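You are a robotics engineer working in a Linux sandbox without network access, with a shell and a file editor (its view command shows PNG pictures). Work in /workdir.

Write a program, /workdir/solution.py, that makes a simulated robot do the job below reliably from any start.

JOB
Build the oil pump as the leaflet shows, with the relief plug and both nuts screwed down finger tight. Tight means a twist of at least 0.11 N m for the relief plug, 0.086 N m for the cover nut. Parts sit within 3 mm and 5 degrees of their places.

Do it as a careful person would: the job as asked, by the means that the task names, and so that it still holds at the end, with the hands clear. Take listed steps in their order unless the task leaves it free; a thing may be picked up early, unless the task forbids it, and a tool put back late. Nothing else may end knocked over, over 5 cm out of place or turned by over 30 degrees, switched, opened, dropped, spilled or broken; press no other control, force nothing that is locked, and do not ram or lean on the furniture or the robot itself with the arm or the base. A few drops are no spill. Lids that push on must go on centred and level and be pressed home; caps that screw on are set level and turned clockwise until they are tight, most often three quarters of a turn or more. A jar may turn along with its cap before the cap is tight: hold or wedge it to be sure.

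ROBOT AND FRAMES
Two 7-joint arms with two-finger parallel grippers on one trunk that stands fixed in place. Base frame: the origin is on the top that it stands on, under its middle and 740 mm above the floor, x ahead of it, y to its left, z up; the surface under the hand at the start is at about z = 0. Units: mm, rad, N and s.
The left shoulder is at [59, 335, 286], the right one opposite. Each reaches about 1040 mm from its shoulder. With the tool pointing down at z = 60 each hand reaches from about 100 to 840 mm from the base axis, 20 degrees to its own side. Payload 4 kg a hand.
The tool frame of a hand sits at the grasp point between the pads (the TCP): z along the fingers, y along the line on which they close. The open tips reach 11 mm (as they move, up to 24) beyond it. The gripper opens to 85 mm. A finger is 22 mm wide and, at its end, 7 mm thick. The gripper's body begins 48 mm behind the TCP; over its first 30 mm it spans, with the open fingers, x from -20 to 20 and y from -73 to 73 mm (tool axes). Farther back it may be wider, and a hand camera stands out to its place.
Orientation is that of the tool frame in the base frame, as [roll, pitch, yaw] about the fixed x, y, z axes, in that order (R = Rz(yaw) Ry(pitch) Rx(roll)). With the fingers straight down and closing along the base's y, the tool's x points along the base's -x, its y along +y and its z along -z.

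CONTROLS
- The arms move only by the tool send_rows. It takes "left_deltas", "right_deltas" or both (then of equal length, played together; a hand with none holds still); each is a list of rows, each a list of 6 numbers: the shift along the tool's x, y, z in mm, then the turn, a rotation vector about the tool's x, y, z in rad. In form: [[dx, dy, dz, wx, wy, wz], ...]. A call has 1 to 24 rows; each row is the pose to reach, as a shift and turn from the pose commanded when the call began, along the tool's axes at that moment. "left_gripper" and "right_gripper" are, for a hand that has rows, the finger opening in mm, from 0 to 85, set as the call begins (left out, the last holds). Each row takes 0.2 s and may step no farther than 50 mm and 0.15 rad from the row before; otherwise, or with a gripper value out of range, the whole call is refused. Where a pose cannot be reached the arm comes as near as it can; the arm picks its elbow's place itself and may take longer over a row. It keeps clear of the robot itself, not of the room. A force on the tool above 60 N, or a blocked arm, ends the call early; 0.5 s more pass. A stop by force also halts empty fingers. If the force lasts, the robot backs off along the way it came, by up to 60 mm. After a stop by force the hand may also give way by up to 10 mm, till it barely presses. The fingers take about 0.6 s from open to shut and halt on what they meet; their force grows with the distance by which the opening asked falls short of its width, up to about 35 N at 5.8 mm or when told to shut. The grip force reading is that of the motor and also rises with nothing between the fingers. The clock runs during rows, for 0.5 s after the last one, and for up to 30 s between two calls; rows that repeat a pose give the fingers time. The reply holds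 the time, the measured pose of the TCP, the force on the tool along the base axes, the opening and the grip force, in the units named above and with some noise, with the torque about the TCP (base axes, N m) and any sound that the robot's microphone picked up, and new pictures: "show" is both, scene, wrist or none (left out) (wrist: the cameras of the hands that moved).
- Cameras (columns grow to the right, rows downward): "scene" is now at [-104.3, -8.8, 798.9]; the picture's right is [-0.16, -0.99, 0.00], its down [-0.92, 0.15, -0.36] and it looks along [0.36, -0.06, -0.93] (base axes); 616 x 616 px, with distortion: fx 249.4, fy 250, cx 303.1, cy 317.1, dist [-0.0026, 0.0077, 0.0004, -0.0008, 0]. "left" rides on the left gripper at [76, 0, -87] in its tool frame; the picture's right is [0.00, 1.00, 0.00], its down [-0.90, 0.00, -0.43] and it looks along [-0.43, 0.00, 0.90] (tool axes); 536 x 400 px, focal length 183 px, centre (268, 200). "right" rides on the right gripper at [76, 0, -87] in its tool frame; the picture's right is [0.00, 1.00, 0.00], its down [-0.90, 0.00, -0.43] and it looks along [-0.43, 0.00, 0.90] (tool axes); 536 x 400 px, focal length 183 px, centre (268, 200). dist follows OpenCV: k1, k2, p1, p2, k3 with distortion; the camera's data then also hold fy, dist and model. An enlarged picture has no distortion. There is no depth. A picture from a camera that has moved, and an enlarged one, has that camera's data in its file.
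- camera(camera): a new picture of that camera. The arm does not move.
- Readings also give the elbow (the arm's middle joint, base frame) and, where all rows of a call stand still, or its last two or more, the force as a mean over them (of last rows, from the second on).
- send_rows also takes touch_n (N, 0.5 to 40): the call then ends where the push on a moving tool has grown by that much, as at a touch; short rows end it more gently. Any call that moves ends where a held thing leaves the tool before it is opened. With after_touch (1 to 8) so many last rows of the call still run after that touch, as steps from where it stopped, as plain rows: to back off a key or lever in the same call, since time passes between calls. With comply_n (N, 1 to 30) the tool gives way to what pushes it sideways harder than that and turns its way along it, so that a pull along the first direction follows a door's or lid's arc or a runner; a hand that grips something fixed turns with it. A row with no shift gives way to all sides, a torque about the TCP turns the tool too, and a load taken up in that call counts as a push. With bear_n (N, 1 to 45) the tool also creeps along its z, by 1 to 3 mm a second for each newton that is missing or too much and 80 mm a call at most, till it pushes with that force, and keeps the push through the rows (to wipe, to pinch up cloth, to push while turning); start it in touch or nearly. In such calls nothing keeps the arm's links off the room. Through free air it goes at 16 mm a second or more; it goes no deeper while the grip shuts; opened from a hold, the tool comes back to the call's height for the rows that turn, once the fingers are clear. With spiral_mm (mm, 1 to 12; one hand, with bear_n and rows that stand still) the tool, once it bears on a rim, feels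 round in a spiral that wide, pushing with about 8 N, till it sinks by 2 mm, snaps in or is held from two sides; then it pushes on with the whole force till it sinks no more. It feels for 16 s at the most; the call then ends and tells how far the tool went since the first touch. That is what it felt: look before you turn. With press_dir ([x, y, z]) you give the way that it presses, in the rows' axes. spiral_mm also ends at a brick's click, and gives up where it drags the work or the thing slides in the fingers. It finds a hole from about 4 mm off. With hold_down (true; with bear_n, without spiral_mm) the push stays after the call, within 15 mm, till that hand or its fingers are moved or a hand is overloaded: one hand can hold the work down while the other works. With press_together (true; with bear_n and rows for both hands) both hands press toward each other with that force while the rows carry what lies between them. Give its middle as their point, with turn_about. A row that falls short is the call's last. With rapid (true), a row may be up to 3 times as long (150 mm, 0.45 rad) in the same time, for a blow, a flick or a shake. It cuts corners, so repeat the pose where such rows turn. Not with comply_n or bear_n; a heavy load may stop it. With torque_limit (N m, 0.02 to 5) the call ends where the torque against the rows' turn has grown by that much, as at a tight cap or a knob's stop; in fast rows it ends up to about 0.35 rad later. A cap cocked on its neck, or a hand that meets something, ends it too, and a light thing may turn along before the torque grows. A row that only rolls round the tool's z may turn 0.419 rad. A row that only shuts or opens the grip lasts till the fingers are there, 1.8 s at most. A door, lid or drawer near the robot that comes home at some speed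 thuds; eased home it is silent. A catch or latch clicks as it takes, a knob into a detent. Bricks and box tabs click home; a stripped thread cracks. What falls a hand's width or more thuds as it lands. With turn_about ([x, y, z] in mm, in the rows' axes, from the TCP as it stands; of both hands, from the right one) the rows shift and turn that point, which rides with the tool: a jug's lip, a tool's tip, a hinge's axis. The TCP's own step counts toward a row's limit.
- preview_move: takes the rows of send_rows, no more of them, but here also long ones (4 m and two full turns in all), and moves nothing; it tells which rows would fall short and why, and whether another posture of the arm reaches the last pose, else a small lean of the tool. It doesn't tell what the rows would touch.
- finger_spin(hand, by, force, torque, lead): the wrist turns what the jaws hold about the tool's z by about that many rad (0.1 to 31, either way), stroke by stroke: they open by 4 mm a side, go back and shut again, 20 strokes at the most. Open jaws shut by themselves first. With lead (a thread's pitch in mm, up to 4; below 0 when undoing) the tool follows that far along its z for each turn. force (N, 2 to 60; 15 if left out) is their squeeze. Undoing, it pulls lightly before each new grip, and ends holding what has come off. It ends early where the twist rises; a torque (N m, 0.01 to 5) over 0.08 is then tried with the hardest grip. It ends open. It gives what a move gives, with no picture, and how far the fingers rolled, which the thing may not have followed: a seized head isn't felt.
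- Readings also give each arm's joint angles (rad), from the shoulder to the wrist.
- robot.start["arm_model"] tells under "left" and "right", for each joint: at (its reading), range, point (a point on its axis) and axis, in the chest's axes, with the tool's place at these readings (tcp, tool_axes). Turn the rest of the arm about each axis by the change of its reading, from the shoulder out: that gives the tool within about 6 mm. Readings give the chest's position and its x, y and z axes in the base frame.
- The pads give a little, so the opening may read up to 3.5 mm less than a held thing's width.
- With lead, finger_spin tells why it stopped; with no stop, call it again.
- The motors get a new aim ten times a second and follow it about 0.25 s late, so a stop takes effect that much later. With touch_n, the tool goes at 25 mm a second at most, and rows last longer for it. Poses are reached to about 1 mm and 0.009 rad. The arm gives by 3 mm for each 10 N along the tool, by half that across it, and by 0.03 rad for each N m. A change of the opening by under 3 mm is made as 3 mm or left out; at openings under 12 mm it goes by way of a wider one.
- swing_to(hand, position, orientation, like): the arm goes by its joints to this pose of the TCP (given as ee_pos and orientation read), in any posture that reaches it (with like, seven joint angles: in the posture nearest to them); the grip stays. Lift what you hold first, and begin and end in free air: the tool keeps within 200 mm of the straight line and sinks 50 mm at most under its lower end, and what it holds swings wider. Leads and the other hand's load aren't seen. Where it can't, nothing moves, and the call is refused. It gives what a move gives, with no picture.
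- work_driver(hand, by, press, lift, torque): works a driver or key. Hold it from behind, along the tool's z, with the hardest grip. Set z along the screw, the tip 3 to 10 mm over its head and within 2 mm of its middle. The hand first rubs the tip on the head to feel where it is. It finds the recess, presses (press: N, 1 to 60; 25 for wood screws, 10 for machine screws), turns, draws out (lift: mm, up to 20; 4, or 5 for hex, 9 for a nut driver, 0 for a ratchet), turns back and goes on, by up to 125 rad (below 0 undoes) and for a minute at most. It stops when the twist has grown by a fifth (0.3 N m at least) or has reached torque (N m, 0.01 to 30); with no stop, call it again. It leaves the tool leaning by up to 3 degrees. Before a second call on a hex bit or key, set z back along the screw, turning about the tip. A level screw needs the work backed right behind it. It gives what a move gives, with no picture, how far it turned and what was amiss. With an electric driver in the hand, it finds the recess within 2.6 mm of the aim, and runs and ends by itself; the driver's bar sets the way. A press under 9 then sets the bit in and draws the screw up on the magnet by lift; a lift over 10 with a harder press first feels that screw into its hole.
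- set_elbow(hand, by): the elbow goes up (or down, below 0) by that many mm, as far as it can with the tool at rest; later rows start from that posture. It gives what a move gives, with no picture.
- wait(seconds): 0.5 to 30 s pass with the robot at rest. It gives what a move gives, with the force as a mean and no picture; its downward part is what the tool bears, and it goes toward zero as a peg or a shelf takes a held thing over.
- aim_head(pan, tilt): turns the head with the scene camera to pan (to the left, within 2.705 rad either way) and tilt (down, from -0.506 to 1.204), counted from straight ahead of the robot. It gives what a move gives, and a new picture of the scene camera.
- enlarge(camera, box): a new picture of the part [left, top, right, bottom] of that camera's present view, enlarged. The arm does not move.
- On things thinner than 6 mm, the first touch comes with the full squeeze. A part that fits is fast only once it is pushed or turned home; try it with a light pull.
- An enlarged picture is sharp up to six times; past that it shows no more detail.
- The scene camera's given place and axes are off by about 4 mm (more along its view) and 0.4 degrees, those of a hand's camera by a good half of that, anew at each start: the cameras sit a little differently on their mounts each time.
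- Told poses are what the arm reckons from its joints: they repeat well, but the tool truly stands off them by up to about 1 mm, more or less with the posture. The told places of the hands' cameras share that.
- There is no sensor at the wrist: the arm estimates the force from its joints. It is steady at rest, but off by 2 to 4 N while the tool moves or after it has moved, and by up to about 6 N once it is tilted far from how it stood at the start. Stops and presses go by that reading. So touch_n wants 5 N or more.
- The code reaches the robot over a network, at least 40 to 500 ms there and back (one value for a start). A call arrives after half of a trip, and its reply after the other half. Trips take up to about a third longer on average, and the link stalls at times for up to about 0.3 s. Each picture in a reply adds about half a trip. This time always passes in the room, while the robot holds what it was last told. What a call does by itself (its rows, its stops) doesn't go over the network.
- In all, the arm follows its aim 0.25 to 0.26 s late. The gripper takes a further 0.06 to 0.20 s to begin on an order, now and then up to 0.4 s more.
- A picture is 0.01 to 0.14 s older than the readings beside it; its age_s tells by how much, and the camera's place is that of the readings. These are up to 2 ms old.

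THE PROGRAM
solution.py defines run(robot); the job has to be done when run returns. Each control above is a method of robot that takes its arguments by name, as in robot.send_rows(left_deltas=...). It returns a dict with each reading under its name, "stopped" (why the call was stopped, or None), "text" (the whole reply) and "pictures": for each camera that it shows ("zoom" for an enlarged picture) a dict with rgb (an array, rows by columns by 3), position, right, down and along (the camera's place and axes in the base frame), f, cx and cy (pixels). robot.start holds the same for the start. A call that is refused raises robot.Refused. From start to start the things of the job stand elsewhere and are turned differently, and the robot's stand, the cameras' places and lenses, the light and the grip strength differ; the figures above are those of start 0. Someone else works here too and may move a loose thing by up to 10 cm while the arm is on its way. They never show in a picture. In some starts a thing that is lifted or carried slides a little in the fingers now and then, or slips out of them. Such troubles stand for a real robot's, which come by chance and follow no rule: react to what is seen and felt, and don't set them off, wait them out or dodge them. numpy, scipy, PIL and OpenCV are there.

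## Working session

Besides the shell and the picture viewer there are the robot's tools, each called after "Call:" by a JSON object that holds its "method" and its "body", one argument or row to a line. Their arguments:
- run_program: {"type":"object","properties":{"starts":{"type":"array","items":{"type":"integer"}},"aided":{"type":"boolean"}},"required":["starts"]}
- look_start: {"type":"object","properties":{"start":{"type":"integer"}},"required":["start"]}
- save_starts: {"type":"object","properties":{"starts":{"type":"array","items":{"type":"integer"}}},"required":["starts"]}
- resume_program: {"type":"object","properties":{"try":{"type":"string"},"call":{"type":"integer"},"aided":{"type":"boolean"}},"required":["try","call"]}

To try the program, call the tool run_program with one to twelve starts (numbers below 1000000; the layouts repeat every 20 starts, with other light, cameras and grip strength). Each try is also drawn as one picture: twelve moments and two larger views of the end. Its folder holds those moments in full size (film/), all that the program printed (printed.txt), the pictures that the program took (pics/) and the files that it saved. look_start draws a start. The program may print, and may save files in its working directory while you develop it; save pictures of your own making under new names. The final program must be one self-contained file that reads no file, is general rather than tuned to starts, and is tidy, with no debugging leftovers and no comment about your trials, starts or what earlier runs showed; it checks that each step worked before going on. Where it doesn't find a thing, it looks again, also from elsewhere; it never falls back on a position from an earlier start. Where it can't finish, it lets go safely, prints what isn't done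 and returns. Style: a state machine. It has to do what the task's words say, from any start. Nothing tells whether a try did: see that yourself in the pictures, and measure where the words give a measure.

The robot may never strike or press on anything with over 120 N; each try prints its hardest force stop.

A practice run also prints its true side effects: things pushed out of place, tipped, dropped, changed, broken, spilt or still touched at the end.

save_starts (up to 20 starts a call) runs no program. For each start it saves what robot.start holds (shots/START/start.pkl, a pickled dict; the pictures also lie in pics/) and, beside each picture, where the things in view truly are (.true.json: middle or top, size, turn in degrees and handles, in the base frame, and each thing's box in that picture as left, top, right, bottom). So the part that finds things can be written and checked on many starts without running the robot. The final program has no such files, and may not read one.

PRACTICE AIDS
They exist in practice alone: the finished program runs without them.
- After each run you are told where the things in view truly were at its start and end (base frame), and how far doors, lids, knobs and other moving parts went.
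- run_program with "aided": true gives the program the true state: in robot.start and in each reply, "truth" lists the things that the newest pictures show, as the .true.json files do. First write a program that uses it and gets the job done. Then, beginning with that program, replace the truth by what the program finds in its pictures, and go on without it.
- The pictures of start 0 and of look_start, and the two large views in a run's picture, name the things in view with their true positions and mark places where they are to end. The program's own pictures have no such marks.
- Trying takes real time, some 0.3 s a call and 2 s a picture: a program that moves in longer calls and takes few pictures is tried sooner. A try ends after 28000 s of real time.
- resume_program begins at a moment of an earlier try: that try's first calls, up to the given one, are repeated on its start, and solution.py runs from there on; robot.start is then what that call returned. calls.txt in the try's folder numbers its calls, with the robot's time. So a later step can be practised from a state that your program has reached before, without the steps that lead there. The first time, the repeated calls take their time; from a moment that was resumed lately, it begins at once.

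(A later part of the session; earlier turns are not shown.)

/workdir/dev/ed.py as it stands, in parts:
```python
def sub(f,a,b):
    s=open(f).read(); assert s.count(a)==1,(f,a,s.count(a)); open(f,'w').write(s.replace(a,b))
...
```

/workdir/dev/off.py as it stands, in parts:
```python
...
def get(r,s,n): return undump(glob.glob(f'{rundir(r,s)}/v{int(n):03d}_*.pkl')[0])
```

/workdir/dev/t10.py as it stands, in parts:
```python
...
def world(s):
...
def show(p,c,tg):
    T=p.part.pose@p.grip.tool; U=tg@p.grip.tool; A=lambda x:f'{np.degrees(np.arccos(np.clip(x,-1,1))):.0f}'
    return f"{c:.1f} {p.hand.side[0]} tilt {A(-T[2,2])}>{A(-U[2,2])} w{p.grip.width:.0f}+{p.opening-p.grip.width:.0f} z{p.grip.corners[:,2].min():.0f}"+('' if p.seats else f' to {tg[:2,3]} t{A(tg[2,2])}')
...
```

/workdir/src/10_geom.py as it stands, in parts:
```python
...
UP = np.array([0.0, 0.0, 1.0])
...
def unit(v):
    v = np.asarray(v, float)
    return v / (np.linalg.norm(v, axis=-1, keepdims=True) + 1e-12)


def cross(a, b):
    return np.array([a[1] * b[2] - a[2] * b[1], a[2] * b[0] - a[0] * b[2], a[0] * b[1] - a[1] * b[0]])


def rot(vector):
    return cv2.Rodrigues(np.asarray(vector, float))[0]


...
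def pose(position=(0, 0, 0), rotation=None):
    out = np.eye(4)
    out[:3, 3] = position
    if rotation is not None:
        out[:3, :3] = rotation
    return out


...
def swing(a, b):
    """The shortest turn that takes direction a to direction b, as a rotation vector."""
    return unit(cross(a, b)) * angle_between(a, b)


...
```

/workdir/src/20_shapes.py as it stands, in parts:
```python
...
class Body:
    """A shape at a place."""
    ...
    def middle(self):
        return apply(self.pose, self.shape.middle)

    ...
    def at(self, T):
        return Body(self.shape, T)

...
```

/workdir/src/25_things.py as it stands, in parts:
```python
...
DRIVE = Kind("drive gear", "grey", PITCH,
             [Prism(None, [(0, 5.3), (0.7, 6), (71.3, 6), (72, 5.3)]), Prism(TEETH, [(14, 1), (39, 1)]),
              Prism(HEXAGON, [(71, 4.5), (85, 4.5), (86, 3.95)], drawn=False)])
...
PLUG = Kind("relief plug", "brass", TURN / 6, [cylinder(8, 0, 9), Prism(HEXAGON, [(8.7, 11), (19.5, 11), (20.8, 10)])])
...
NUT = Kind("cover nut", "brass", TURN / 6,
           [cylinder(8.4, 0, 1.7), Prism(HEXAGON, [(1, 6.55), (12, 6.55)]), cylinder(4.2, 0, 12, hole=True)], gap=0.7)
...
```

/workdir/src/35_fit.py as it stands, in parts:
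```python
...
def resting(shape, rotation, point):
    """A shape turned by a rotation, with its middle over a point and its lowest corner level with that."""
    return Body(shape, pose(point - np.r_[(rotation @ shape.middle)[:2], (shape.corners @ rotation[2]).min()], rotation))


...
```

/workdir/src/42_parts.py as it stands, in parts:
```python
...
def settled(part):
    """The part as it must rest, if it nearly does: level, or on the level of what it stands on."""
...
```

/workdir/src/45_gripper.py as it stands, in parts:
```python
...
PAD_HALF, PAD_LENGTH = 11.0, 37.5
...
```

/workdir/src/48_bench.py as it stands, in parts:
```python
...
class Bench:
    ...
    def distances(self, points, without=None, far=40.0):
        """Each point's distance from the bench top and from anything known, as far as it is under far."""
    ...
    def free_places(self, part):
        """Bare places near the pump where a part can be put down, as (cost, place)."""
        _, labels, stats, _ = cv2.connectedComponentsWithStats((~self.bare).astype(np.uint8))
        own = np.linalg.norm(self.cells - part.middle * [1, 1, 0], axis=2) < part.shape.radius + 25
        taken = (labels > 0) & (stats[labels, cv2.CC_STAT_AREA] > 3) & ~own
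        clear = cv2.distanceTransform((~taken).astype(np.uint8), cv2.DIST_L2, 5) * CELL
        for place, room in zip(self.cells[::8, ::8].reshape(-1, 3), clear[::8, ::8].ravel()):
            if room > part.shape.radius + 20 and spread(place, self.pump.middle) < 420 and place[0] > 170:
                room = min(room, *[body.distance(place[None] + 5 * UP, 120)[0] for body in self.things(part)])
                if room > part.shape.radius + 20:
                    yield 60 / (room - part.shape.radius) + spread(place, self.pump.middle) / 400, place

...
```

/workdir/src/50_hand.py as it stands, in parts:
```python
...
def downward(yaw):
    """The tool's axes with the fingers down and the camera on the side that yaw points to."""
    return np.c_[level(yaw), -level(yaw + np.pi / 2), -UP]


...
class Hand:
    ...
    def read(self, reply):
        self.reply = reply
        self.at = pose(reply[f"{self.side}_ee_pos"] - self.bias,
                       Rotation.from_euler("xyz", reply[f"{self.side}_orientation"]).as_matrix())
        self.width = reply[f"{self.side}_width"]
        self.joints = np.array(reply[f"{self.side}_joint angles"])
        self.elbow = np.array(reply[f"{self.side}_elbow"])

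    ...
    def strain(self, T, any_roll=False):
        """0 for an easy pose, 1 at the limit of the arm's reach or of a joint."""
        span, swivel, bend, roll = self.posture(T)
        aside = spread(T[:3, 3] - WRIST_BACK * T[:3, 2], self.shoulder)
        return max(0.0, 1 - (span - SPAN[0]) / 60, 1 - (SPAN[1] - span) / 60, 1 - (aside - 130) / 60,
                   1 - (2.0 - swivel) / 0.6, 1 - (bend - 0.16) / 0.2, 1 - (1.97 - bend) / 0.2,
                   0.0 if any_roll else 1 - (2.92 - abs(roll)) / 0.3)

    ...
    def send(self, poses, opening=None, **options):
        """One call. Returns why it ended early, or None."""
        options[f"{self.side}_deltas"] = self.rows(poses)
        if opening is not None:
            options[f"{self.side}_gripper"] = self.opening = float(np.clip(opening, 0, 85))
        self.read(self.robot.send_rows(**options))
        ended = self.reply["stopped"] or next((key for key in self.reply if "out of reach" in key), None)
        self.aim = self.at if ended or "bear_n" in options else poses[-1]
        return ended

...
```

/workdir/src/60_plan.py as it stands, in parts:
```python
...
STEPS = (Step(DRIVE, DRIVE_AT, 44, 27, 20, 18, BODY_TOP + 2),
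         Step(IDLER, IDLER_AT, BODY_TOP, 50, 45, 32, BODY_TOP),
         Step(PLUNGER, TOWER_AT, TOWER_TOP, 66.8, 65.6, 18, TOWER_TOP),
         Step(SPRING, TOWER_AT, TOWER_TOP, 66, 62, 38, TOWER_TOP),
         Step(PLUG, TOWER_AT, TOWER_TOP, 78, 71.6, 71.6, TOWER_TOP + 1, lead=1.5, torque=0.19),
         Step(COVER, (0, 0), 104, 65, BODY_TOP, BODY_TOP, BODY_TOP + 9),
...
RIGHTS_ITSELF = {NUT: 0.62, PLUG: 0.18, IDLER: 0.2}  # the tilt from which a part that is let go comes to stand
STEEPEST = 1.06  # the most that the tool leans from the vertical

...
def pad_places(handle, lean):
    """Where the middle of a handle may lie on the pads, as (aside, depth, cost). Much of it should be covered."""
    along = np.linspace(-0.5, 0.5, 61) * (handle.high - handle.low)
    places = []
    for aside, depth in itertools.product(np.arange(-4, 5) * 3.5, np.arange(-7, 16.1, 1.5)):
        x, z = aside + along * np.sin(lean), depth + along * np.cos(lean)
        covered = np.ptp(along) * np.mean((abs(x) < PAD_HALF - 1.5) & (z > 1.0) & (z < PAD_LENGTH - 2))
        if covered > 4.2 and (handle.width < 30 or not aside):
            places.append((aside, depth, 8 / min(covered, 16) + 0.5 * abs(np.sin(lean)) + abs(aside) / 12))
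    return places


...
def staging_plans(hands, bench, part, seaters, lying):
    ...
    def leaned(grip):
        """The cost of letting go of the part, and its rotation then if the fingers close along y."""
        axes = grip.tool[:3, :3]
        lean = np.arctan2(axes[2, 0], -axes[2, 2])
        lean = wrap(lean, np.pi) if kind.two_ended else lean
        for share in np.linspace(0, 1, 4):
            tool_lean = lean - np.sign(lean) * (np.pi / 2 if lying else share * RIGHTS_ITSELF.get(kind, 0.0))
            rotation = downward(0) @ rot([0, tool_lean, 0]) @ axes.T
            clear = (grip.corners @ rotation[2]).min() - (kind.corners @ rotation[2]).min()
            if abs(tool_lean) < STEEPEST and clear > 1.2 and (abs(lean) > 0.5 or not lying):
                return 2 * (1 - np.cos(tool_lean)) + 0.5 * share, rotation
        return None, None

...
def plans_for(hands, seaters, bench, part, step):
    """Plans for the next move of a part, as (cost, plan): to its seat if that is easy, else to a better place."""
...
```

```bash
cd /workdir && cat src/30_view.py src/35_fit.py src/40_find.py; cat dev/hook.py dev/res.sh dev/lg.sh dev/build.sh
```

```text
# ----------------------------------------------------------------------------- pictures

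def camera_pose(picture):
    u, _, v = np.linalg.svd(np.c_[picture["right"], picture["down"], picture["along"]])
    return pose(picture["position"], u @ v)


def disc(radius):
    size = 2 * max(int(round(radius)), 0) + 1
    return cv2.getStructuringElement(cv2.MORPH_ELLIPSE, (size, size))


def grown(mask, radius):
    """A mask grown by so many pixels, or shrunk if that is below 0."""
    change = cv2.dilate if radius > 0 else cv2.erode
    return change(mask.astype(np.uint8), disc(abs(radius))) > 0


class Camera:
    """What is known of a camera: the error of its told place, and the bench's colour as it sees it."""

    def __init__(self, robot, name):
        self.robot, self.name = robot, name
        self.lens = robot.start["pictures"][name]
        self.correction = np.eye(4)
        self.bench_tint = np.zeros(2)

    def learn_bench(self, view, points):
        """Takes the commonest tint at some points as the bench's."""
        tints = view.tint[view.index(view.project(points[view.shows(points)]))]
        tints = tints[::len(tints) // 1000 + 1]
        likeness = np.exp(-0.5 * np.sum((tints[:, None] - tints) ** 2, axis=2) / 0.06 ** 2)
        self.bench_tint = np.average(tints, axis=0, weights=likeness[likeness.sum(1).argmax()])

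    def enlarge(self, place, point, radius, in_front=()):
        """A view of a ball from the camera's present place, enlarged six times at the most."""
        local = apply(inverse(place), point)
        size = np.array(self.lens["rgb"].shape[1::-1])
        centre = local[:2] / local[2] * self.lens["f"] + [self.lens["cx"], self.lens["cy"]]
        share = 2 * radius * self.lens["f"] * np.linalg.norm(local) / local[2] ** 2 / size[1]
        half = size * np.clip(share, 1 / 6, 0.98) / 2
        centre = np.clip(centre, half, size - half)
        box = [int(v) for v in np.rint(np.r_[centre - half, centre + half])]
        return View(self.robot.enlarge(camera=self.name, box=box)["pictures"]["zoom"], self, in_front)


class View:
    """A picture without distortion. in_front are point sets whose hulls are the robot itself."""

    def __init__(self, picture, camera, in_front=()):
        self.picture, self.camera, self.told = picture, camera, camera_pose(picture)
        self.rgb = np.ascontiguousarray(picture["rgb"])
        self.smooth = cv2.GaussianBlur(self.rgb.astype(np.float32), (0, 0), 0.9)
        self.f, self.centre = picture["f"], np.array([picture["cx"], picture["cy"]]) - 0.5
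        self.size = np.array(self.rgb.shape[1::-1])
        self.clear = ~self.cover(in_front)
        self.clear[[0, 1, -2, -1]] = self.clear[:, [0, 1, -2, -1]] = False

    def of_mask(self, mask):
        """The same view with nothing in it but a mask."""
        view = View(dict(self.picture, rgb=np.dstack([mask * np.uint8(160)] * 3)), self.camera)
        view.clear = self.clear
        return view

    @property
    def pose(self):
        return self.told @ self.camera.correction

    @property
    def eye(self):
        return self.pose[:3, 3]

    def project(self, points):
        place = self.pose
        local = (np.asarray(points, float) - place[:3, 3]) @ place[:3, :3]
        return local[..., :2] / np.maximum(local[..., 2:], 1.0) * self.f + self.centre

    def pixel_size(self, point):
        return max(float((point - self.eye) @ self.pose[:3, 2]), 1.0) / self.f

    def ray(self, pixels):
        local = (np.asarray(pixels, float) - self.centre) / self.f
        return unit(local @ self.pose[:3, :2].T + self.pose[:3, 2])

    def on_level(self, pixels, z):
        ray = self.ray(pixels)
        return self.eye + ray * (z - self.eye[2]) / np.minimum(ray[..., 2:], -1e-3)

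    def index(self, pixels):
        """The rows and columns of pixels; those outside come to lie on the border."""
        cells = np.clip(np.rint(pixels), 0, self.size - 1).astype(int)
        return cells[..., 1], cells[..., 0]

    def shows(self, points):
        return self.clear[self.index(self.project(points))]

    def cover(self, pieces):
        """The mask of the hulls of some point sets."""
        mask = np.zeros(self.rgb.shape[:2], np.uint8)
        for points in pieces:
            points = points[(points - self.eye) @ self.pose[:3, 2] > 10]
            if len(points) > 2:
                hull = cv2.convexHull(np.rint(self.project(points) * 4).astype(np.int32))
                cv2.fillConvexPoly(mask, hull, 1, shift=2)
        return mask > 0

    @cached_property
    def tint(self):
        """The logarithms of red and of blue over green."""
        light = np.log(self.smooth + 8)
        return light[..., [0, 2]] - light[..., 1:2]

    @cached_property
    def colours(self):
        """Masks of the colours that matter, judged against the bench's own."""
        red, blue = np.moveaxis(self.tint - self.camera.bench_tint, 2, 0)
        yellow, cool = -blue - 1.45 * red, (blue - red) / 2
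        light = self.smooth.max(2) / np.percentile(self.smooth.max(2)[::4, ::4], 60)
        masks = {"red": (red > 0.33) & (blue > -0.25),
                 "blue": (cool > 0.35) & (light > 0.25),
                 "brass": ((yellow > 0.19) & (blue < -0.03) | (blue < -0.4)) & (red < 0.4) & (light > 0.3)}
        plain = ~np.any(list(masks.values()), axis=0)
        masks["grey"] = plain & ((cool > 0.115) | (light < 0.33))
        masks["bench"] = plain & ~masks["grey"]
        return {name: mask & self.clear for name, mask in masks.items()}

    @cached_property
    def edge_distances(self):
        """For each of eight directions, every pixel's distance from an edge that runs that way."""
        dx, dy = (cv2.Sobel(self.smooth, cv2.CV_32F, i, 1 - i) for i in (1, 0))
        edges = (cv2.Canny(dx.astype(np.int16), dy.astype(np.int16), 18, 40, L2gradient=True) > 0) & self.clear
        across = 0.5 * np.arctan2(2 * np.sum(dx * dy, axis=2), np.sum(dx * dx - dy * dy, axis=2))
        return np.array([cv2.distanceTransform(
            (~(edges & (abs(wrap(across - k * np.pi / 8, np.pi)) < 0.36))).astype(np.uint8), cv2.DIST_L2, 3)
            for k in range(8)])

    def nearest_edges(self, pixels, normals, reach):
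        """The way along each normal to the best edge within reach, in pixels, and that edge's weight."""
        steps = np.arange(-reach - 1, reach + 1.01, 0.5)
        grid = (pixels[:, None] + normals[:, None] * steps[:, None]).astype(np.float32)
        profile = cv2.remap(self.smooth, grid[..., 0], grid[..., 1], cv2.INTER_LINEAR, borderMode=cv2.BORDER_REPLICATE)
        slope, steps = np.linalg.norm(profile[:, 2:] - profile[:, :-2], axis=2), steps[1:-1]
        peak = (slope[:, 1:-1] >= slope[:, 2:]) & (slope[:, 1:-1] >= slope[:, :-2])
        merit = np.minimum(slope[:, 1:-1], 40) * peak * np.exp(-1.1 * (steps[1:-1] / reach) ** 2)
        best, each = merit.argmax(1) + 1, np.arange(len(pixels))
        before, top, after = (slope[each, best + k] for k in (-1, 0, 1))
        offset = steps[best] + 0.25 * (before - after) / np.minimum(before - 2 * top + after, -1e-3)
        found = merit.max(1) > 0
        return np.where(found, offset, 0.0), found * np.clip((top - 3) / 12, 0, 1)


# ----------------------------------------------------------------------------- fitting shapes to edges

FREE = (6, 6, 6, 0.3, 0.3, 0.3)  # how far a pose may be off: along and about three axes
FLAT = (10, 10, 0.01, 1e-4, 1e-4, 0.2)
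FIXED = (0.01, 0.01, 0.01, 1e-4, 1e-4, 1e-4)


def seen_edges(body, view, others):
    points, along = body.edges(view.eye, others)
    shown = view.shows(points)
    return points[shown], along[shown]


def edge_normals(view, points, along):
    pixels = view.project(points)
    return pixels, unit(view.project(points + 0.1 * along) - pixels) @ [[0, 1], [-1, 0]]


def edge_misses(view, points, along, reach):
    """For each edge point: the direction across the line of sight, how far along it the picture has the edge,
    and the weight of that."""
    pixels, normals = edge_normals(view, points, along)
    across = unit(np.cross(points - view.eye, along))
    gain = np.sum((view.project(points + 0.01 * across) - pixels) * normals, axis=1) / 0.01
    offset, weight = view.nearest_edges(pixels, normals, max(1.5, reach / view.pixel_size(points.mean(0))))
    return across, offset / np.where(abs(gain) > 1e-3, gain, 1.0), weight


def fit(body, views, reaches, doubt=FREE, others=(), frame=None, camera_doubt=None):
    """The body moved so that its edges lie on those in the views, looked for within each reach in turn.

    doubt holds it near its first pose, in the axes of frame. With camera_doubt, the correction of the
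    views' camera is adjusted as well.
    """
    frame = pose(body.middle) if frame is None else frame
    edges = [(view, *seen_edges(body, view, others)) for view in views]
    edges = [entry for entry in edges if len(entry[1]) > 8]
    camera = views[0].camera
    stiffness = 1 / np.r_[doubt, camera_doubt or FIXED] ** 2
    state = np.zeros(12)
    if camera_doubt:
        state[6:] = np.r_[camera.correction[:3, 3], rotvec(camera.correction[:3, :3])]
    motion = np.eye(4)
    for reach in reaches if edges else ():
        rows, misses, weights = [], [], []
        for view, points, along in edges:
            points, along = apply(motion, points), along @ motion[:3, :3].T
            across, miss, weight = edge_misses(view, points, along, reach)
            axes, lens = frame[:3, :3], view.pose[:3, :3] * bool(camera_doubt)
            rows.append(np.c_[across @ axes, np.cross(points - apply(motion, frame[:3, 3]), across) @ axes,
                              -across @ lens, -np.cross(points - view.eye, across) @ lens])
            misses.append(miss)
            weights.append(weight / (len(weight) + 40) * 8 / (0.1 + 0.2 * view.pixel_size(body.middle)) ** 2)
        rows, misses, weights = map(np.concatenate, (rows, misses, weights))
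        step = np.zeros(12)
        for _ in range(5):
            weighed = rows.T * weights / (1 + ((misses - rows @ step) / (0.3 * reach)) ** 2)
            step = np.linalg.solve(weighed @ rows + np.diag(stiffness), weighed @ misses - stiffness * state)
        state += step
        motion = frame @ pose(state[:3], rot(state[3:6])) @ inverse(frame)
        if camera_doubt:
            camera.correction = pose(state[6:9], rot(state[9:]))
    return body.moved(motion)


def confirmed(body, views, others=()):
    """For each visible edge point of a body, how well the views confirm it: from 0 to 1."""
    hits = [np.zeros(10)]
    for view in views:
        points, along = seen_edges(body, view, others)
        if len(points):
            size = view.pixel_size(body.middle)
            _, miss, weight = edge_misses(view, points, along, 2.5 * size + 0.3)
            hits.append(weight * np.exp(-0.5 * (miss / (0.2 + 0.8 * size)) ** 2))
    return np.concatenate(hits)


def support(body, views, others=()):
    return float(confirmed(body, views, others).mean())


def refined(body, views, reaches, doubt=FREE, others=(), frame=None):
    """A fit in two passes, since the edges that show change as the body moves."""
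    return fit(fit(body, views, reaches[:2], doubt, others, frame), views, reaches[1:], doubt, others, frame)


def lattice(half, step):
    """Offsets on a grid about the origin."""
    axes = [np.arange(-(h // step), h // step + 1) * step for h in half]
    return np.stack(np.meshgrid(*axes, indexing="ij"), -1).reshape(-1, 3)


def resting(shape, rotation, point):
    """A shape turned by a rotation, with its middle over a point and its lowest corner level with that."""
    return Body(shape, pose(point - np.r_[(rotation @ shape.middle)[:2], (shape.corners @ rotation[2]).min()], rotation))


def search(shape, rotations, point, offsets, views, slack, others=(), keep=4, colour=None):
    """The likeliest bodies among some rotations and resting places round a point, judged by nearby edges."""
    nearness = []
    for view in views:
        near = np.exp(-0.5 * (view.edge_distances * np.float32(view.pixel_size(point) / slack)) ** 2)
        if colour:
            near *= np.where(grown(view.colours[colour], 3 / view.pixel_size(point)), 1, 0.5).astype(np.float32)
        nearness.append(near)
    found = []
    for rotation in rotations:
        body, total, count = resting(shape, rotation, point), np.zeros(len(offsets)), 10
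        for view, near in zip(views, nearness):
            points, along = body.edges(view.eye, others)
            some = slice(None, None, len(points) // 70 + 1)
            points, along = points[some], along[some]
            normals = edge_normals(view, points, along)[1]
            direction = np.rint(np.arctan2(normals[:, 1], normals[:, 0]) * 8 / np.pi).astype(int) % 8
            total += near[(direction, *view.index(view.project(points + offsets[:, None])))].sum(1)
            count += len(points)
        found.append((total.max() / count, body.at(shifted(body.pose, offsets[total.argmax()]))))
    return [body for _, body in sorted(found, key=lambda entry: -entry[0])[:keep]]


def yaws(count, period=TURN):
    return [rot(UP * period * k / count) for k in range(count)]


# ----------------------------------------------------------------------------- finding the big things

def blobs(view, mask, level_z, least, most):
    """The regions of a mask whose hulls cover least to most mm2 at a level, as (middle, area, mask)."""
    count, labels, stats, _ = cv2.connectedComponentsWithStats(mask.astype(np.uint8))
    for k in range(1, count):
        if stats[k, cv2.CC_STAT_AREA] < 8:
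            continue
        region = labels == k
        corners = view.on_level(cv2.convexHull(cv2.findNonZero(region.astype(np.uint8)))[:, 0], level_z)
        moments = cv2.moments(corners[:, :2].astype(np.float32))
        if least <= moments["m00"] <= most:
            middle = np.array([moments["m10"] / moments["m00"], moments["m01"] / moments["m00"], level_z])
            yield middle, moments["m00"], region


def best_fit(bodies, views, reaches, doubt, others=(), frame=None):
    """The best supported of some bodies after fitting each, as (support, body)."""
    fitted = [refined(body, views, reaches, doubt, others, frame) for body in bodies]
    return max(((support(body, views, others), body) for body in fitted), key=lambda entry: entry[0], default=(0, None))


def find_pump(view):
    """The pump, by its blue plate."""
    blue = grown(grown(view.colours["blue"], 4), -4)
    guesses = []
    for middle, _, _ in blobs(view, blue, PLATE_TOP, 8000, 45000):
        if 0 < middle[0] < 800 and abs(middle[1]) < 800:
            guesses += search(PUMP, yaws(60), middle * [1, 1, 0], lattice((36, 36, 0), 4), [view], 3.5)
    return best_fit(guesses, [view], (8, 5, 4, 3), FLAT)


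def find_leaflet(view, pump):
    """The leaflet, which faces the pump, by its outline against the bench."""
    bench = grown(grown(view.colours["bench"], -3), 3)
    outline = view.of_mask(bench)
    outline.clear = view.clear & view.cover([apply(pump.pose, rectangle(700, 480) @ np.eye(2, 3))])
    facing = [pump.pose[:3, :3] @ rot(UP * turn) @ LEAFLET_UP for turn in np.arange(-1.0, 1.01, 0.05)]
    guesses = []
    for block in lattice((480, 480, 0), 240):
        middle = pump.middle * [1, 1, 0] + block
        if middle[0] > 0:
            guesses += search(LEAFLET, facing, middle, lattice((120, 120, 0), 12), [outline], 7.0, keep=2)
    papery = [body for body in guesses if spread(body.middle, pump.middle) > 150
              and np.mean(view.colours["grey"][view.cover(body.pieces())]) > 0.8]
    return best_fit(papery, [outline], (16, 10, 6, 4), (20, 20, 0.01, 1e-4, 1e-4, 0.2))


def find_holders(views, near, others):
    """The red holders within reach of a point."""
    holders = []
    spots = [(area, middle) for view in views
             for middle, area, _ in blobs(view, view.colours["red"], 10.0, 4000, 26000) if spread(middle, near) < 480]
    for _, middle in sorted(spots, key=lambda spot: -spot[0]):
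        if any(spread(middle, holder.middle) < 90 for holder in holders):
            continue
        view = max(views, key=lambda view: view.shows(middle + lattice((100, 100, 0), 20)).sum())
        guesses = [guess for shape in (RELIEF_HOLDER, GEAR_HOLDER)
                   for guess in search(shape, yaws(90), middle * [1, 1, 0], lattice((48, 48, 0), 4),
                                       [view], 3.0, others, keep=4)]
        quality, holder = best_fit(guesses, [view], (6, 4, 2, 1.5), FLAT, others)
        if quality > 0.3:
            holders.append(holder)
    return holders



# ---- development hooks
import pickle,time,os,traceback
np.set_printoptions(precision=2,suppress=True,linewidth=220)
CLK=[0.0,0]; JOB=[]
def log(*a): open('log.txt','a').write(f'{CLK[0]:6.1f} '+' '.join(f'{x:.2f}' if isinstance(x,float) else str(x) for x in a)+'\n')
VIEWS=[]
_enl=Camera.enlarge
def _enlarge(self,place,point,radius,in_front=()):
    v=_enl(self,place,point,radius,in_front); v.n=len(VIEWS); VIEWS.append(0); return v
Camera.enlarge=_enlarge
def pk(v): return dict(pic={k:x for k,x in v.picture.items() if k!='rgb'},png=cv2.imencode('.png',v.rgb)[1],told=v.told,clear=np.packbits(v.clear),cam=v.camera.name,corr=v.camera.correction,tint=v.camera.bench_tint,n=v.n)
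SH={PUMP:'PUMP',LEAFLET:'LEAFLET',GEAR_HOLDER:'GEAR_HOLDER',RELIEF_HOLDER:'RELIEF_HOLDER',DRIVE:'DRIVE',IDLER:'IDLER',PLUNGER:'PLUNGER',SPRING:'SPRING',PLUG:'PLUG',COVER:'COVER',NUT:'NUT'}
def pb(b): return b and (SH[b.shape],b.pose)
def pbench():
    b=JOB[0].bench; return dict(pump=pb(b.pump),leaflet=pb(b.leaflet),holders=[pb(x) for x in b.holders],parts=[pb(x) for x in b.parts],seated=[pb(x) for x in b.seated],unknown=np.packbits(b.unknown),bare=np.packbits(b.bare))
def dump(tag,views,bodies,**more):
    pickle.dump(dict(tag=tag,views=[pk(v) for v in views],bodies=[pb(b) for b in bodies],bench=pbench(),**more),open(f'v{views[0].n:03d}_{tag}.pkl','wb'))
def deg(R): return np.degrees(rotvec(R))
def desc(b): return b and f'{b.shape.name.split()[-1]} {b.middle} t{np.degrees(np.arccos(np.clip(b.axis[2],-1,1))):.0f}'
_read=Hand.read
def _rd(self,reply):
    _read(self,reply); CLK[0]=reply['clock']
    for k in reply:
        if any(w in k for w in('sound','hear','left the','micro')): log('  !!',k,reply[k])
Hand.read=_rd
def _reaches(self,poses):
    some = [poses[int(k)] for k in np.linspace(0, len(poses) - 1, min(len(poses), 24))]
    t=self.robot.preview_move(**{f"{self.side}_deltas": self.rows(some)})["text"]
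    if 'fall short' in t: log('  PREVIEW',poses[-1][:3,3],t[:260].replace('\n',' '))
    return 'fall short' not in t
Hand.reaches=_reaches
_send=Hand.send
def _sd(self,poses,opening=None,**o):
    e=_send(self,poses,opening,**o)
    if e or o or self.load:
        d=inverse(poses[-1])@self.at; x=[f'{k}: {v}' for k,v in self.reply.items() if not k.startswith(('left_','right_','chest','head','text','clock','pictures','truth','stopped','left joints','right joints'))]
        foot=apply(inverse(JOB[0].bench.pump.pose),self.held.pose[:3,3]) if self.load else self.at[:3,3]
        log('   send',len(poses),','.join(o),'foot' if self.load else 'at',foot,'err',d[:3,3],deg(d[:3,:3]),'w',float(self.width),'F',np.array(self.reply[f'{self.side}_ft_force']),(e or '').replace('the force on the tool changed by as much as was asked','TOUCH').split('; the comm')[0][:120],*x)
    return e
Hand.send=_sd
_spin=Hand.spin
def _sp(self,*a):
    r=_spin(self,*a); log('   spin',a,'foot',apply(inverse(JOB[0].bench.pump.pose),self.held.pose[:3,3]),'tilt',float(np.degrees(np.arccos(-self.at[2,2]))),'w',float(self.width),self.reply.get('fingers rolled'),self.reply.get('strokes'),self.reply['stopped']); return r
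Hand.spin=_sp
_rec=recognise
def recognise(spot,views,bench):
    b=_rec(spot,views,bench); log('  spot',views[0].n,spot.kinds[0].name.split()[-1],spot.middle,float(spot.merit),'->',desc(b),support(b,views,bench.near(b.middle,80)) if b else '')
    dump('rec',views,[b],spot=([SH[k] for k in spot.kinds],spot.middle,spot.merit,spot.reach)); return b
_cal=calibrate
def calibrate(p,views):
    b=_cal(p,views); c=views[0].camera.correction; log('  cal',views[0].n,b.pose[:3,3],float(np.degrees(heading(b.pose[:3,0]))),support(b,views),c[:3,3],deg(c[:3,:3])); dump('cal',views,[b]); return b
_fih=find_in_hand
def find_in_hand(hand,view,others):
    q,b=_fih(hand,view,others); h=hand.held; A=hand.at[:3,:3]
    log('  in hand',view.n,q,support(h,[view],others),'shift',(b.middle-h.middle)@A,'turn',deg(b.pose[:3,:3]@h.pose[:3,:3].T)@A); dump('hand',[view],[b,h],at=hand.at,width=hand.width); return q,b
_fis=find_in_seat
def find_in_seat(step,home,views,others):
    q,b=_fis(step,home,views,others); d=inverse(JOB[0].bench.pump.pose)@b.pose
    log('  in seat',views[0].n,q,d[:3,3]-[*step.at,step.home],'turn',deg(b.pose[:3,:3]@home[:3,:3].T),'colour',colour_share(b,views,others)); dump('seat',views,[b],home=home,step=STEPS.index(step)); return q,b
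_bf=best_fit
def best_fit(bodies,views,reaches,doubt,others=(),frame=None):
    q,b=_bf(bodies,views,reaches,doubt,others,frame)
    if doubt is RESTING: log('  hover',views[0].n,q,b.middle-bodies[0].middle,deg(b.pose[:3,:3]@bodies[0].pose[:3,:3].T)); dump('hover',views,[b,bodies[0]])
    return q,b
_fit=fit
def fit(body,views,reaches,doubt=FREE,others=(),frame=None,camera_doubt=None):
    b=_fit(body,views,reaches,doubt,others,frame,camera_doubt)
    if doubt is NEARLY_FIXED: log('  pump',support(b,views,others),(b.pose@inverse(body.pose)@frame-frame)[:3,3],deg(b.pose[:3,:3]@body.pose[:3,:3].T)[2:])
    return b
_ns=Job.note_spots
def _note(self,views):
    n=len(self.spots); _ns(self,views); log('  spots',views[0].n,[(s.kinds[0].name.split()[-1][:5],*map(int,s.middle[:2]),round(float(s.merit),1)) for s in self.spots[n:]][:24]); dump('spots',views,[])
Job.note_spots=_note
def _wrap(name):
    f=getattr(Job,name)
    def g(self):
        if name not in('find','search'): log(name.upper(),self.steps[0].kind.name if self.steps else '',self.hand and self.hand.side)
        try: r=f(self)
        except Exception as e:
            log('TROUBLE',name,repr(e)[:300])
            if not isinstance(e,(Trouble,self.robot.Refused)): log(traceback.format_exc())
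            raise
        if name=='choose':
            p=self.plan; T=p.grasp; log('  plan',p.hand.side,'seat' if p.seats else 'STAGE',desc(p.part),'lean',float(np.degrees(np.arccos(np.clip(-T[2,2],-1,1)))),'w',p.grip.width,float(p.opening),'tips',float(p.grip.corners[:,2].min()))
        return r
    setattr(Job,name,g)
for _s in State:
    if _s is not State.END: _wrap(_s.name.lower())
import io,zlib,base64,copy,sys,types
class Counting:
    def __init__(s,r): s.r=r; s.start=r.start; s.Refused=r.Refused
    def __getattr__(s,k):
        def call(**a):
            out=getattr(s.r,k)(**a); CLK[1]+=1; return out
        return call
def freeze(job):
    m=sys.modules.setdefault(Job.__module__,types.ModuleType('x'))
    for n in('Hand','Camera','Bench','Body','Plan','Grip','Spot'): setattr(m,n,globals()[n])
    class P(pickle.Pickler):
        def persistent_id(s,o):
            if o is job.robot: return 'robot'
            if isinstance(o,Shape): return SH.get(o) or ('POST' if o is POST else 'COLUMN')
            if o is job.overview: return 'list'
            if o is job.head_aims: return 'aims'
            if o is job.bench.cells: return 'cells'
            if isinstance(o,Step): return f'step{STEPS.index(o)}'
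            if isinstance(o,np.ndarray) and o.ndim==3 and o.dtype==np.uint8: return f'zeros{o.shape}'
            if isinstance(o,Iterator): return 'iter'
    b=io.BytesIO(); P(b).dump(job.__dict__); return zlib.compress(b.getvalue())
def thaw(data,robot):
    class U(pickle.Unpickler):
        def find_class(s,m,n): return globals()[n] if n in('Hand','Camera','Bench','Body','Plan','Grip','Spot') else super().find_class(m,n)
        def persistent_load(s,k):
            if k.startswith('zeros'): return np.zeros(eval(k[5:]),np.uint8)
            if k.startswith('step'): return STEPS[int(k[4:])]
            return dict(robot=robot,list=[],aims=itertools.cycle(HEAD_AIMS),iter=iter(()),cells=Bench([]).cells).get(k,globals().get(k))
    j=Job.__new__(Job); j.__dict__.update(U(io.BytesIO(zlib.decompress(data))).load()); return j
def _keep(name):
    f=getattr(Job,name)
    def g(self):
        try: open(f's{CLK[1]:04d}_{name}.z','wb').write(freeze(self))
        except Exception as e: log('freeze failed',repr(e))
        return f(self)
    setattr(Job,name,g)
for _s in('find','choose','seat','screw','check','set_down'): _keep(_s)
def run(robot):
    t0=time.time(); robot=Counting(robot); first=State.START
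    if 'FROZEN' in globals(): j=thaw(base64.b64decode(FROZEN[0]),robot); first=State[FROZEN[1]]; CLK[1]=FROZEN[2]
    else: j=Job(robot)
    JOB.append(j)
    if 'experiment' in globals(): experiment(j)
    else: j.run(first)
    print(f'clock {CLK[0]:.0f} views {len(VIEWS)} real {time.time()-t0:.0f}')
#!/bin/bash
# res.sh rundir call state [extras]
cd /workdir; f=$(printf "runs/$1/s%04d_$3.z" $2); echo "FROZEN=('$(base64 -w0 $f)','${3^^}',$2)" > /tmp/frozen.py; shift 3
dev/build.sh dev/hook.py /tmp/frozen.py "$@"
#!/bin/bash
# lg.sh run start from to : compact log between robot times
awk -v a=${3:-0} -v b=${4:-99999} '$1+0>=a && $1+0<=b' /workdir/runs/$(printf %03d $1)_start$2/log.txt | grep -v -E "freeze|CHOOSE|GRASP|CARRY|SEAT|CHECK|SCREW|send 1  foot" | sed -e 's/bear_n,press_dir/BEAR/' -e 's/err \[[^]]*\] \[[^]]*\]//' -e 's/  */ /g' -e 's/\[ /[/g' | cut -c1-${5:-190}
#!/bin/bash
# build.sh [extra files]: all of src plus extras
cd /workdir; cat src/*.py "$@" > solution.py
```

```bash
cd /workdir && ls runs | tail -20; for d in runs/024_* runs/026_*; do grep -H -A2 "left the tool" $d/log.txt | grep -v -E "TROUBLE|freeze" | sed -e 's/err \[[^]]*\] \[[^]]*\]//' -e 's/  */ /g' | cut -c1-230; done; cat dev/off.py; cat dev/t10.py
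```

```text
019_start4
019_start5
019_start6
020_start0
021_start0
022_start0
023_start0
024_start0
024_start1
024_start7
024_start8
025_start15
026_start2
026_start4
026_start5
026_start6
027_start4
028_start4
029_start4
030_start4
runs/024_start7/log.txt: 824.2 send 22 foot [ 78.88 -39.74 94.41] w 0.00 F [-0.7 0.3 -0.9] stopped in row 11 (left hand): the held thing left the tool
runs/024_start7/log.txt- 824.2 RECOVER cover nut left
runs/026_start4/log.txt: 314.4 send 21 foot [-112.75 -8.32 98.43] w 0.00 F [-0.8 1.4 0.8] stopped in row 9 (right hand): the held thing left the tool
runs/026_start4/log.txt- 314.4 RECOVER idler gear right
runs/026_start4/log.txt- 320.5 spots 51 [('gear', 235, 157, 0.8)]
--
runs/026_start4/log.txt: 675.5 send 3 bear_n,press_dir,spiral_mm foot [ 2.05 61.53 63.5 ] w 0.00 F [0. 0.5 2.2] stopped in row 3 (right hand): the held thing left the tool the right tool went since the first touch: [-5.2, -1.9, -0
runs/026_start4/log.txt- 676.6 send 1 foot [ 2.06 61.12 66.7 ] w 0.00 F [ 1.6 -0.1 0.5] 
runs/026_start4/log.txt- 677.8 send 1 foot [ 2.06 61.22 66.6 ] w 22.10 F [ 1.5 -0.1 0.5] 
--
runs/026_start4/log.txt: 893.8 send 20 foot [-225.27 209.09 54.27] w 0.00 F [-0.2 0.7 2. ] stopped in row 4 (right hand): the held thing left the tool
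runs/026_start4/log.txt- 893.8 RECOVER pump cover right
runs/026_start4/log.txt- 899.5 spots 91 [('cover', 523, 277, 0.8)]
runs/026_start5/log.txt: 301.9 send 21 foot [ -1.14 149.47 80.28] w 18.30 F [ 0.6 -0.8 0.5] stopped in row 4 (right hand): the held thing left the tool
runs/026_start5/log.txt- 301.9 RECOVER idler gear right
runs/026_start5/log.txt- 301.9 CARRY idler gear right
--
runs/026_start5/log.txt: 344.1 send 18 foot [ 5.47 154.94 79.94] w 0.00 F [-0.5 0.1 -0.5] stopped in row 4 (right hand): the held thing left the tool
runs/026_start5/log.txt- 344.1 RECOVER idler gear right
runs/026_start5/log.txt- 349.4 spots 56 [('gear', 456, 24, 0.7)]
--
runs/026_start5/log.txt:1291.0 send 16 foot [123.93 93.25 23.3 ] w 0.00 F [-1.2 0.8 -1.5] stopped in row 8 (left hand): the held thing left the tool
runs/026_start5/log.txt-1291.0 RECOVER cover nut left
runs/026_start5/log.txt-1297.3 spots 126 [('plung', 375, -101, 1.0)]
"""offline helpers"""
import pickle,glob,time,types,sys
for f in sorted(glob.glob('src/*.py')): exec(compile(open(f).read(),f,'exec'))
def cam(lens=None):
    c=Camera.__new__(Camera); c.correction=np.eye(4); c.bench_tint=np.zeros(2); c.lens=lens; return c
def draw(view,bodies,k=1,others=(),crop=None):
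    im=cv2.resize(view.rgb[...,::-1].copy(),None,fx=k,fy=k,interpolation=cv2.INTER_CUBIC)
    for b in bodies:
        for u in (view.project(b.edges(view.eye,others)[0])+.5)*k-.5:
            if abs(u).max()<1e4: cv2.circle(im,(int(u[0]*8),int(u[1]*8)),6,(255,0,255),-1,cv2.LINE_AA,3)
    if crop is not None:
        u=(view.project(crop[0])+.5)*k; r=int(crop[1]/view.pixel_size(crop[0])*k); im=cv2.resize(cv2.getRectSubPix(im,(2*r,2*r),tuple(map(float,u))),(crop[2],crop[2]),interpolation=cv2.INTER_AREA)
    return im
PAL={'red':(0,0,255),'blue':(255,80,0),'brass':(0,255,255),'grey':(200,200,200),'bench':(40,70,100)}
def classes(view):
    im=np.zeros_like(view.rgb)
    for n,m in view.colours.items():
        if n in PAL: im[m]=PAL[n]
    return im
def sheet(ims,cols,name='dev/v.png',w=None):
    if w: ims=[cv2.resize(i,(w,int(w*i.shape[0]/i.shape[1])),interpolation=cv2.INTER_AREA) for i in ims]
    H=max(i.shape[0] for i in ims);W=max(i.shape[1] for i in ims)
    ims=[np.pad(i,((0,H-i.shape[0]),(0,W-i.shape[1]),(0,0))) for i in ims]; ims+=[ims[0]*0]*(-len(ims)%cols)
    cv2.imwrite(name,np.vstack([np.hstack(ims[i:i+cols]) for i in range(0,len(ims),cols)]))
def label(im,t,y=14): return cv2.putText(np.ascontiguousarray(im),str(t),(3,y),0,.5,(255,255,255),1,cv2.LINE_AA)
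def survey(s):
    d=pickle.load(open(f'data/survey{s}.pkl','rb')); c=cam(d['scene']); w=View(d['wide'],c)
    c.learn_bench(w,lattice((150,500,0),10)+[270,0,0])
    return d,c,w,[View(t,c) for t in d['tiles']]
def unpack(v,cams,opening=85):
    p,bits,name=v
    if name=='scene':
        w=View(p,cams[name]); w.clear=np.unpackbits(bits)[:w.clear.size].reshape(w.clear.shape)>0; return w
    w=View(p,cams[name],[apply(p['tool'],q) for q,_ in gripper_pieces(opening)[:11]])
    w.told[:3,3]=apply(p['tool'],[76,0,-87])
    return w
SETS=[2,3,4,5,6,9,10,11,12,13,14,18]
def load(s):
    d=pickle.load(open(f'data/close{s}.pkl','rb')); b=pickle.load(open(f'data/bench{s}.pkl','rb')); cams={n:cam() for n in('left','right','scene')}
    for n,c in b['corr'].items(): cams[n].correction=c; cams[n].bench_tint=d['scene_tint'] if n=='scene' else d['cal'][n]['tint']
    bench=Bench([np.array([59,335,286.]),np.array([59,-335,286.])]); bench.pump=Body(PUMP,b['pump']); bench.leaflet=Body(LEAFLET,b['leaf'])
    bench.holders=[Body(GEAR_HOLDER if g else RELIEF_HOLDER,T) for g,T in b['holders']]
    return d,cams,bench
def ub(b): return b and Body(globals()[b[0]],b[1])
def uv(d,cams):
    c=cams.setdefault(d['cam'],cam()); c.correction=d['corr'].copy(); c.bench_tint=d['tint']; c.name=d['cam']
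    v=View(dict(d['pic'],rgb=cv2.imdecode(d['png'],1)),c); v.told=d['told']; v.clear=np.unpackbits(d['clear'])[:v.clear.size].reshape(v.clear.shape)>0; v.n=d['n']; return v
def rundir(r,s=None): return sorted(glob.glob(f'runs/{int(r):03d}_start{s if s is not None else "*"}'))[0]
def undump(f):
    d=pickle.load(open(f,'rb')); cams={}; d['views']=[uv(v,cams) for v in d['views']]; d['bodies']=[ub(b) for b in d['bodies']]; x=d['bench']
    b=Bench([np.array([59,335,286.]),np.array([59,-335,286.])]); b.pump,b.leaflet=ub(x['pump']),ub(x['leaflet'])
    b.holders,b.parts,b.seated=([ub(y) for y in x[k]] for k in('holders','parts','seated'))
    b.unknown,b.bare=(np.unpackbits(x[k])[:b.bare.size].reshape(b.bare.shape)>0 for k in('unknown','bare')); d['bench']=b; return d
def get(r,s,n): return undump(glob.glob(f'{rundir(r,s)}/v{int(n):03d}_*.pkl')[0])
"""planner on true poses"""
exec(open('dev/off.py').read())
np.set_printoptions(precision=0,suppress=True,linewidth=200)
class R: pass
KN={k.name:k for k in KINDS}
def world(s):
    d,c,wide,tiles=survey(s); r=R(); r.start=pickle.load(open(f'shots/{s}/start.pkl','rb'))
    H=[Hand(r,x) for x in('left','right')]
    if s in SETS:
        d,cams,bench=load(s); wide=unpack(d['wide'],cams); bench.parts=[Body(KN[n],T) for n,T in pickle.load(open(f'data/parts{s}.pkl','rb'))]
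    else:
        bench=Bench([h.shoulder for h in H]); p=find_pump(wide)[1]; bench.leaflet=find_leaflet(wide,p)[1]; hs=find_holders(tiles,p.middle,[p,bench.leaflet])
        T=p.pose.copy(); T[:2,3]=np.round((T[:2,3]-[0,30])/50)*50+[0,30]; bench.pump=Body(PUMP,pose(T[:3,3],rot(-UP*np.pi/2)))
        tr={tuple(t['centre']):t for t in d['truth']}.values()
        for h in hs:
            t=min((t for t in tr if 'holder' in t['name']),key=lambda t:spread(t['centre'],h.middle)); bench.holders.append(h.at(shifted(h.pose,np.r_[t['centre'][:2]-h.middle[:2],0])))
        for t in tr:
            if t['name'] in KN:
                k=KN[t['name']]; Rm=rot(UP*np.radians(t['yaw']+30*(k is NUT)))@rot([0,np.radians(t['tilt']),0]); bench.parts.append(settled(Body(k,pose(t['centre']-Rm@k.middle,Rm))))
    bench.take_in(wide)
    return H,bench
def show(p,c,tg):
    T=p.part.pose@p.grip.tool; U=tg@p.grip.tool; A=lambda x:f'{np.degrees(np.arccos(np.clip(x,-1,1))):.0f}'
    return f"{c:.1f} {p.hand.side[0]} tilt {A(-T[2,2])}>{A(-U[2,2])} w{p.grip.width:.0f}+{p.opening-p.grip.width:.0f} z{p.grip.corners[:,2].min():.0f}"+('' if p.seats else f' to {tg[:2,3]} t{A(tg[2,2])}')
if __name__=='__main__':
  for s in map(int,sys.argv[1:]):
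    H,bench=world(s); cur=H[1]; o=[]
    for step in STEPS:
        ps=[p for p in bench.parts if p.shape is step.kind]
        if not ps: o.append(step.kind.name+' absent'); continue
        part=ps[0]; t0=time.time(); txt=step.kind.name.split()[-1]
        seaters=[h for h in H if not step.lead or h.strain(bench.pump.pose@pose([*step.at,95],downward(0)),True)<1]
        for rep in range(3):
            c,p=next(plans_for([(h,0 if h is cur else 1) for h in H],seaters,bench,part,step),(99,None))
            if p is None: txt+=' NONE'; break
            tg=next(p.targets)[1]; txt+=' | '+show(p,c,tg); cur=p.hand; bench.parts.remove(part)
            if p.seats: bench.seated.append(part.at(tg)); break
            Rm=tg[:3,:3]
            if abs(Rm[2,2])>.7: Rm=rot(swing(Rm[:,2],UP*np.sign(Rm[2,2])))@Rm
            part=settled(resting(part.shape,Rm,part.at(tg).middle*[1,1,0])); bench.parts.append(part)
        if rep or c>4.3: o.append(txt+f' ({time.time()-t0:.0f}s)')
    print(s,'\n   '.join(o),flush=True)
```

```bash
cd /workdir && cat dev/ed.py && cat > /tmp/e1.py <<'EOF'
exec(open('dev/ed.py').read())
# E
sub('src/50_hand.py','''        self.aim = self.at if ended or "bear_n" in options else poses[-1]
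''','''        if ended and "left the tool" in ended:
            self.read(self.robot.wait(seconds=1.0))  # till the empty fingers have shut
        self.aim = self.at if ended or "bear_n" in options else poses[-1]
''')
# D
sub('src/60_plan.py','''        covered = np.ptp(along) * np.mean((abs(x) < PAD_HALF - 1.5) & (z > 1.0) & (z < PAD_LENGTH - 2))
        if covered > 4.2 and (handle.width < 30 or not aside):
            places.append((aside, depth, 8 / min(covered, 16) + 0.5 * abs(np.sin(lean)) + abs(aside) / 12))
''','''        on_pad = (abs(x) < PAD_HALF - 1.5) & (z > 1.0) & (z < PAD_LENGTH - 2)
        covered = np.ptp(along) * on_pad.mean()
        if covered > 4.2 and z[on_pad].mean() > 2.5 and (handle.width < 30 or not aside):
            shallow = 1.5 * np.exp(-z[on_pad].mean() / 3)
            places.append((aside, depth, 8 / min(covered, 16) + shallow + 0.5 * abs(np.sin(lean)) + abs(aside) / 12))
''')
# C
sub('src/60_plan.py','''STEEPEST = 1.06''','''FALLS_OVER = {NUT: 0.53, PLUG: 0.3}  # how far beyond level it may be turned head down, and still come to lie
STEEPEST = 1.06''')
sub('src/60_plan.py','''            tool_lean = lean - np.sign(lean) * (np.pi / 2 if lying else share * RIGHTS_ITSELF.get(kind, 0.0))
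''','''            tilt = np.pi / 2 + share * FALLS_OVER.get(kind, 0.0) if lying else share * RIGHTS_ITSELF.get(kind, 0.0)
            tool_lean = lean - np.sign(lean) * tilt
''')
# F
sub('src/48_bench.py','place[0] > 170','place[0] > 200')
EOF
python /tmp/e1.py && cat > /tmp/t1.py <<'EOF'
__name__='x'
exec(open('dev/t10.py').read())
H,bench=world(5)
print([(p.shape.name,p.middle) for p in bench.parts])
bench.seated.append(Body(DRIVE,bench.pump.pose@pose([-17,0,18])))
for step,tilt in ((STEPS[-1],np.pi),(STEPS[4],np.pi),(STEPS[-1],1.7),(STEPS[4],1.72),(STEPS[2],np.pi/2),(STEPS[1],np.pi/2),(STEPS[0],1.2),(STEPS[0],1.95)):
  for place in ((375,-101,0),(250,200,0),(560,250,0)):
    part=resting(step.kind,rot(UP*1.0)@rot([0,tilt,0]),np.array(place,float))
    if bench.distances(part.middle[None]+[0,0,20])[0]<20: continue
    bench.parts.append(part); cur=H[1]; txt=f'{step.kind.name} {tilt:.1f} {place}'; t0=time.time()
    seaters=[h for h in H if not step.lead or h.strain(bench.pump.pose@pose([*step.at,95],downward(0)),True)<1]
    for rep in range(4):
        c,p=next(plans_for([(h,0 if h is cur else 1) for h in H],seaters,bench,part,step),(99,None))
        bench.parts.remove(part)
        if p is None: txt+=' NONE'; break
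        tg=next(p.targets)[1]; txt+=' | '+show(p,c,tg); cur=p.hand
        if p.seats: break
        Rm=tg[:3,:3]
        if abs(Rm[2,2])>.7: Rm=rot(swing(Rm[:,2],UP*np.sign(Rm[2,2])))@Rm
        elif step.kind in (NUT,PLUG): Rm=rot(unit(cross(UP,Rm[:,2]))*(1.7-np.arccos(Rm[2,2])))@Rm
        part=settled(resting(part.shape,Rm,part.at(tg).middle*[1,1,0])); bench.parts.append(part)
    print(txt,f'{time.time()-t0:.0f}s',flush=True)
EOF
python /tmp/t1.py
```

```text
def sub(f,a,b):
    s=open(f).read(); assert s.count(a)==1,(f,a,s.count(a)); open(f,'w').write(s.replace(a,b))
def cut(f,a,b,new):
    s=open(f).read(); i=s.index(a); j=s.index(b,i) if b else len(s); open(f,'w').write(s[:i]+new+s[j:])
[('relief plunger', array([ 175., -174.,   10.])), ('cover nut', array([361., -70.,   8.])), ('cover nut', array([295., -52.,  18.])), ('relief plug', array([218.,   5.,  11.])), ('idler gear', array([449.,  31.,  13.])), ('relief spring', array([228., 107.,   7.])), ('drive gear', array([194., 212.,  43.])), ('pump cover', array([570., 285.,  14.]))]
cover nut 3.1 (375, -101, 0) | 14.3 r tilt 15>45 w17+9 z4 to [460. 195.] t120 | 10.7 l tilt 7>54 w13+14 z-1 to [460. 197.] t36 | 3.2 l tilt 0>0 w13+14 z3 16s
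relief plug 3.1 (375, -101, 0) | 12.6 r tilt 45>28 w16+14 z2 to [451. 195.] t107 | 10.8 r tilt 8>15 w25+14 z4 to [451. 195.] t90 | 10.8 r tilt 8>15 w25+14 z4 to [451. 195.] t90 | 10.8 r tilt 8>15 w25+14 z4 to [451. 195.] t90 14s
relief plug 3.1 (250, 200, 0) | 15.0 r tilt 15>58 w16+14 z3 to [ 420. -190.] t107 | 10.1 r tilt 37>60 w22+14 z3 to [ 420. -200.] t0 | 2.5 r tilt 0>0 w22+14 z11 9s
cover nut 1.7 (375, -101, 0) | 12.8 r tilt 7>0 w13+5 z-4 to [ 415. -163.] t90 | 9.9 r tilt 7>54 w13+14 z-1 to [457. 122.] t36 | 3.1 r tilt 0>0 w13+14 z3 8s
relief plug 1.7 (375, -101, 0) | 13.0 r tilt 39>57 w22+5 z1 to [ 420. -161.] t3 | 2.6 r tilt 0>0 w22+14 z11 2s
relief plug 1.7 (250, 200, 0) | 15.4 l tilt 39>30 w22+14 z-6 to [451. 395.] t90 | 9.3 l tilt 37>60 w22+14 z3 to [ 420. -160.] t0 | 2.6 l tilt 0>0 w22+14 z11 2s
relief plunger 1.6 (375, -101, 0) | 12.8 r tilt 15>15 w14+5 z-1 to [ 415. -169.] t90 | 10.6 l tilt 60>30 w14+14 z2 to [460. 400.] t0 | 4.6 l tilt 0>0 w14+14 z14 5s
idler gear 1.6 (375, -101, 0) | 10.1 l tilt 45>45 w38+14 z4 to [460. 400.] t0 | 2.4 l tilt 0>0 w38+14 z15 5s
idler gear 1.6 (250, 200, 0) | 12.2 r tilt 15>15 w38+9 z1 to [ 408. -160.] t90 | 8.9 l tilt 45>45 w38+14 z5 to [460. 400.] t180 | 2.4 l tilt 0>0 w38+14 z15 6s
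drive gear 1.2 (375, -101, 0) | 5.8 r tilt 39>30 w12+14 z48 56s
drive gear 1.2 (250, 200, 0) | 6.8 l tilt 39>30 w12+14 z48 31s
drive gear 1.2 (560, 250, 0) | 6.9 l tilt 39>30 w12+14 z48 14s
drive gear 1.9 (375, -101, 0) | 12.1 r tilt 7>15 w12+9 z46 to [ 380. -403.] t90 | 6.6 r tilt 45>45 w12+14 z41 30s
drive gear 1.9 (250, 200, 0) | 12.3 r tilt 7>15 w12+9 z46 to [ 380. -317.] t90 | 6.7 r tilt 45>45 w12+14 z42 16s
```

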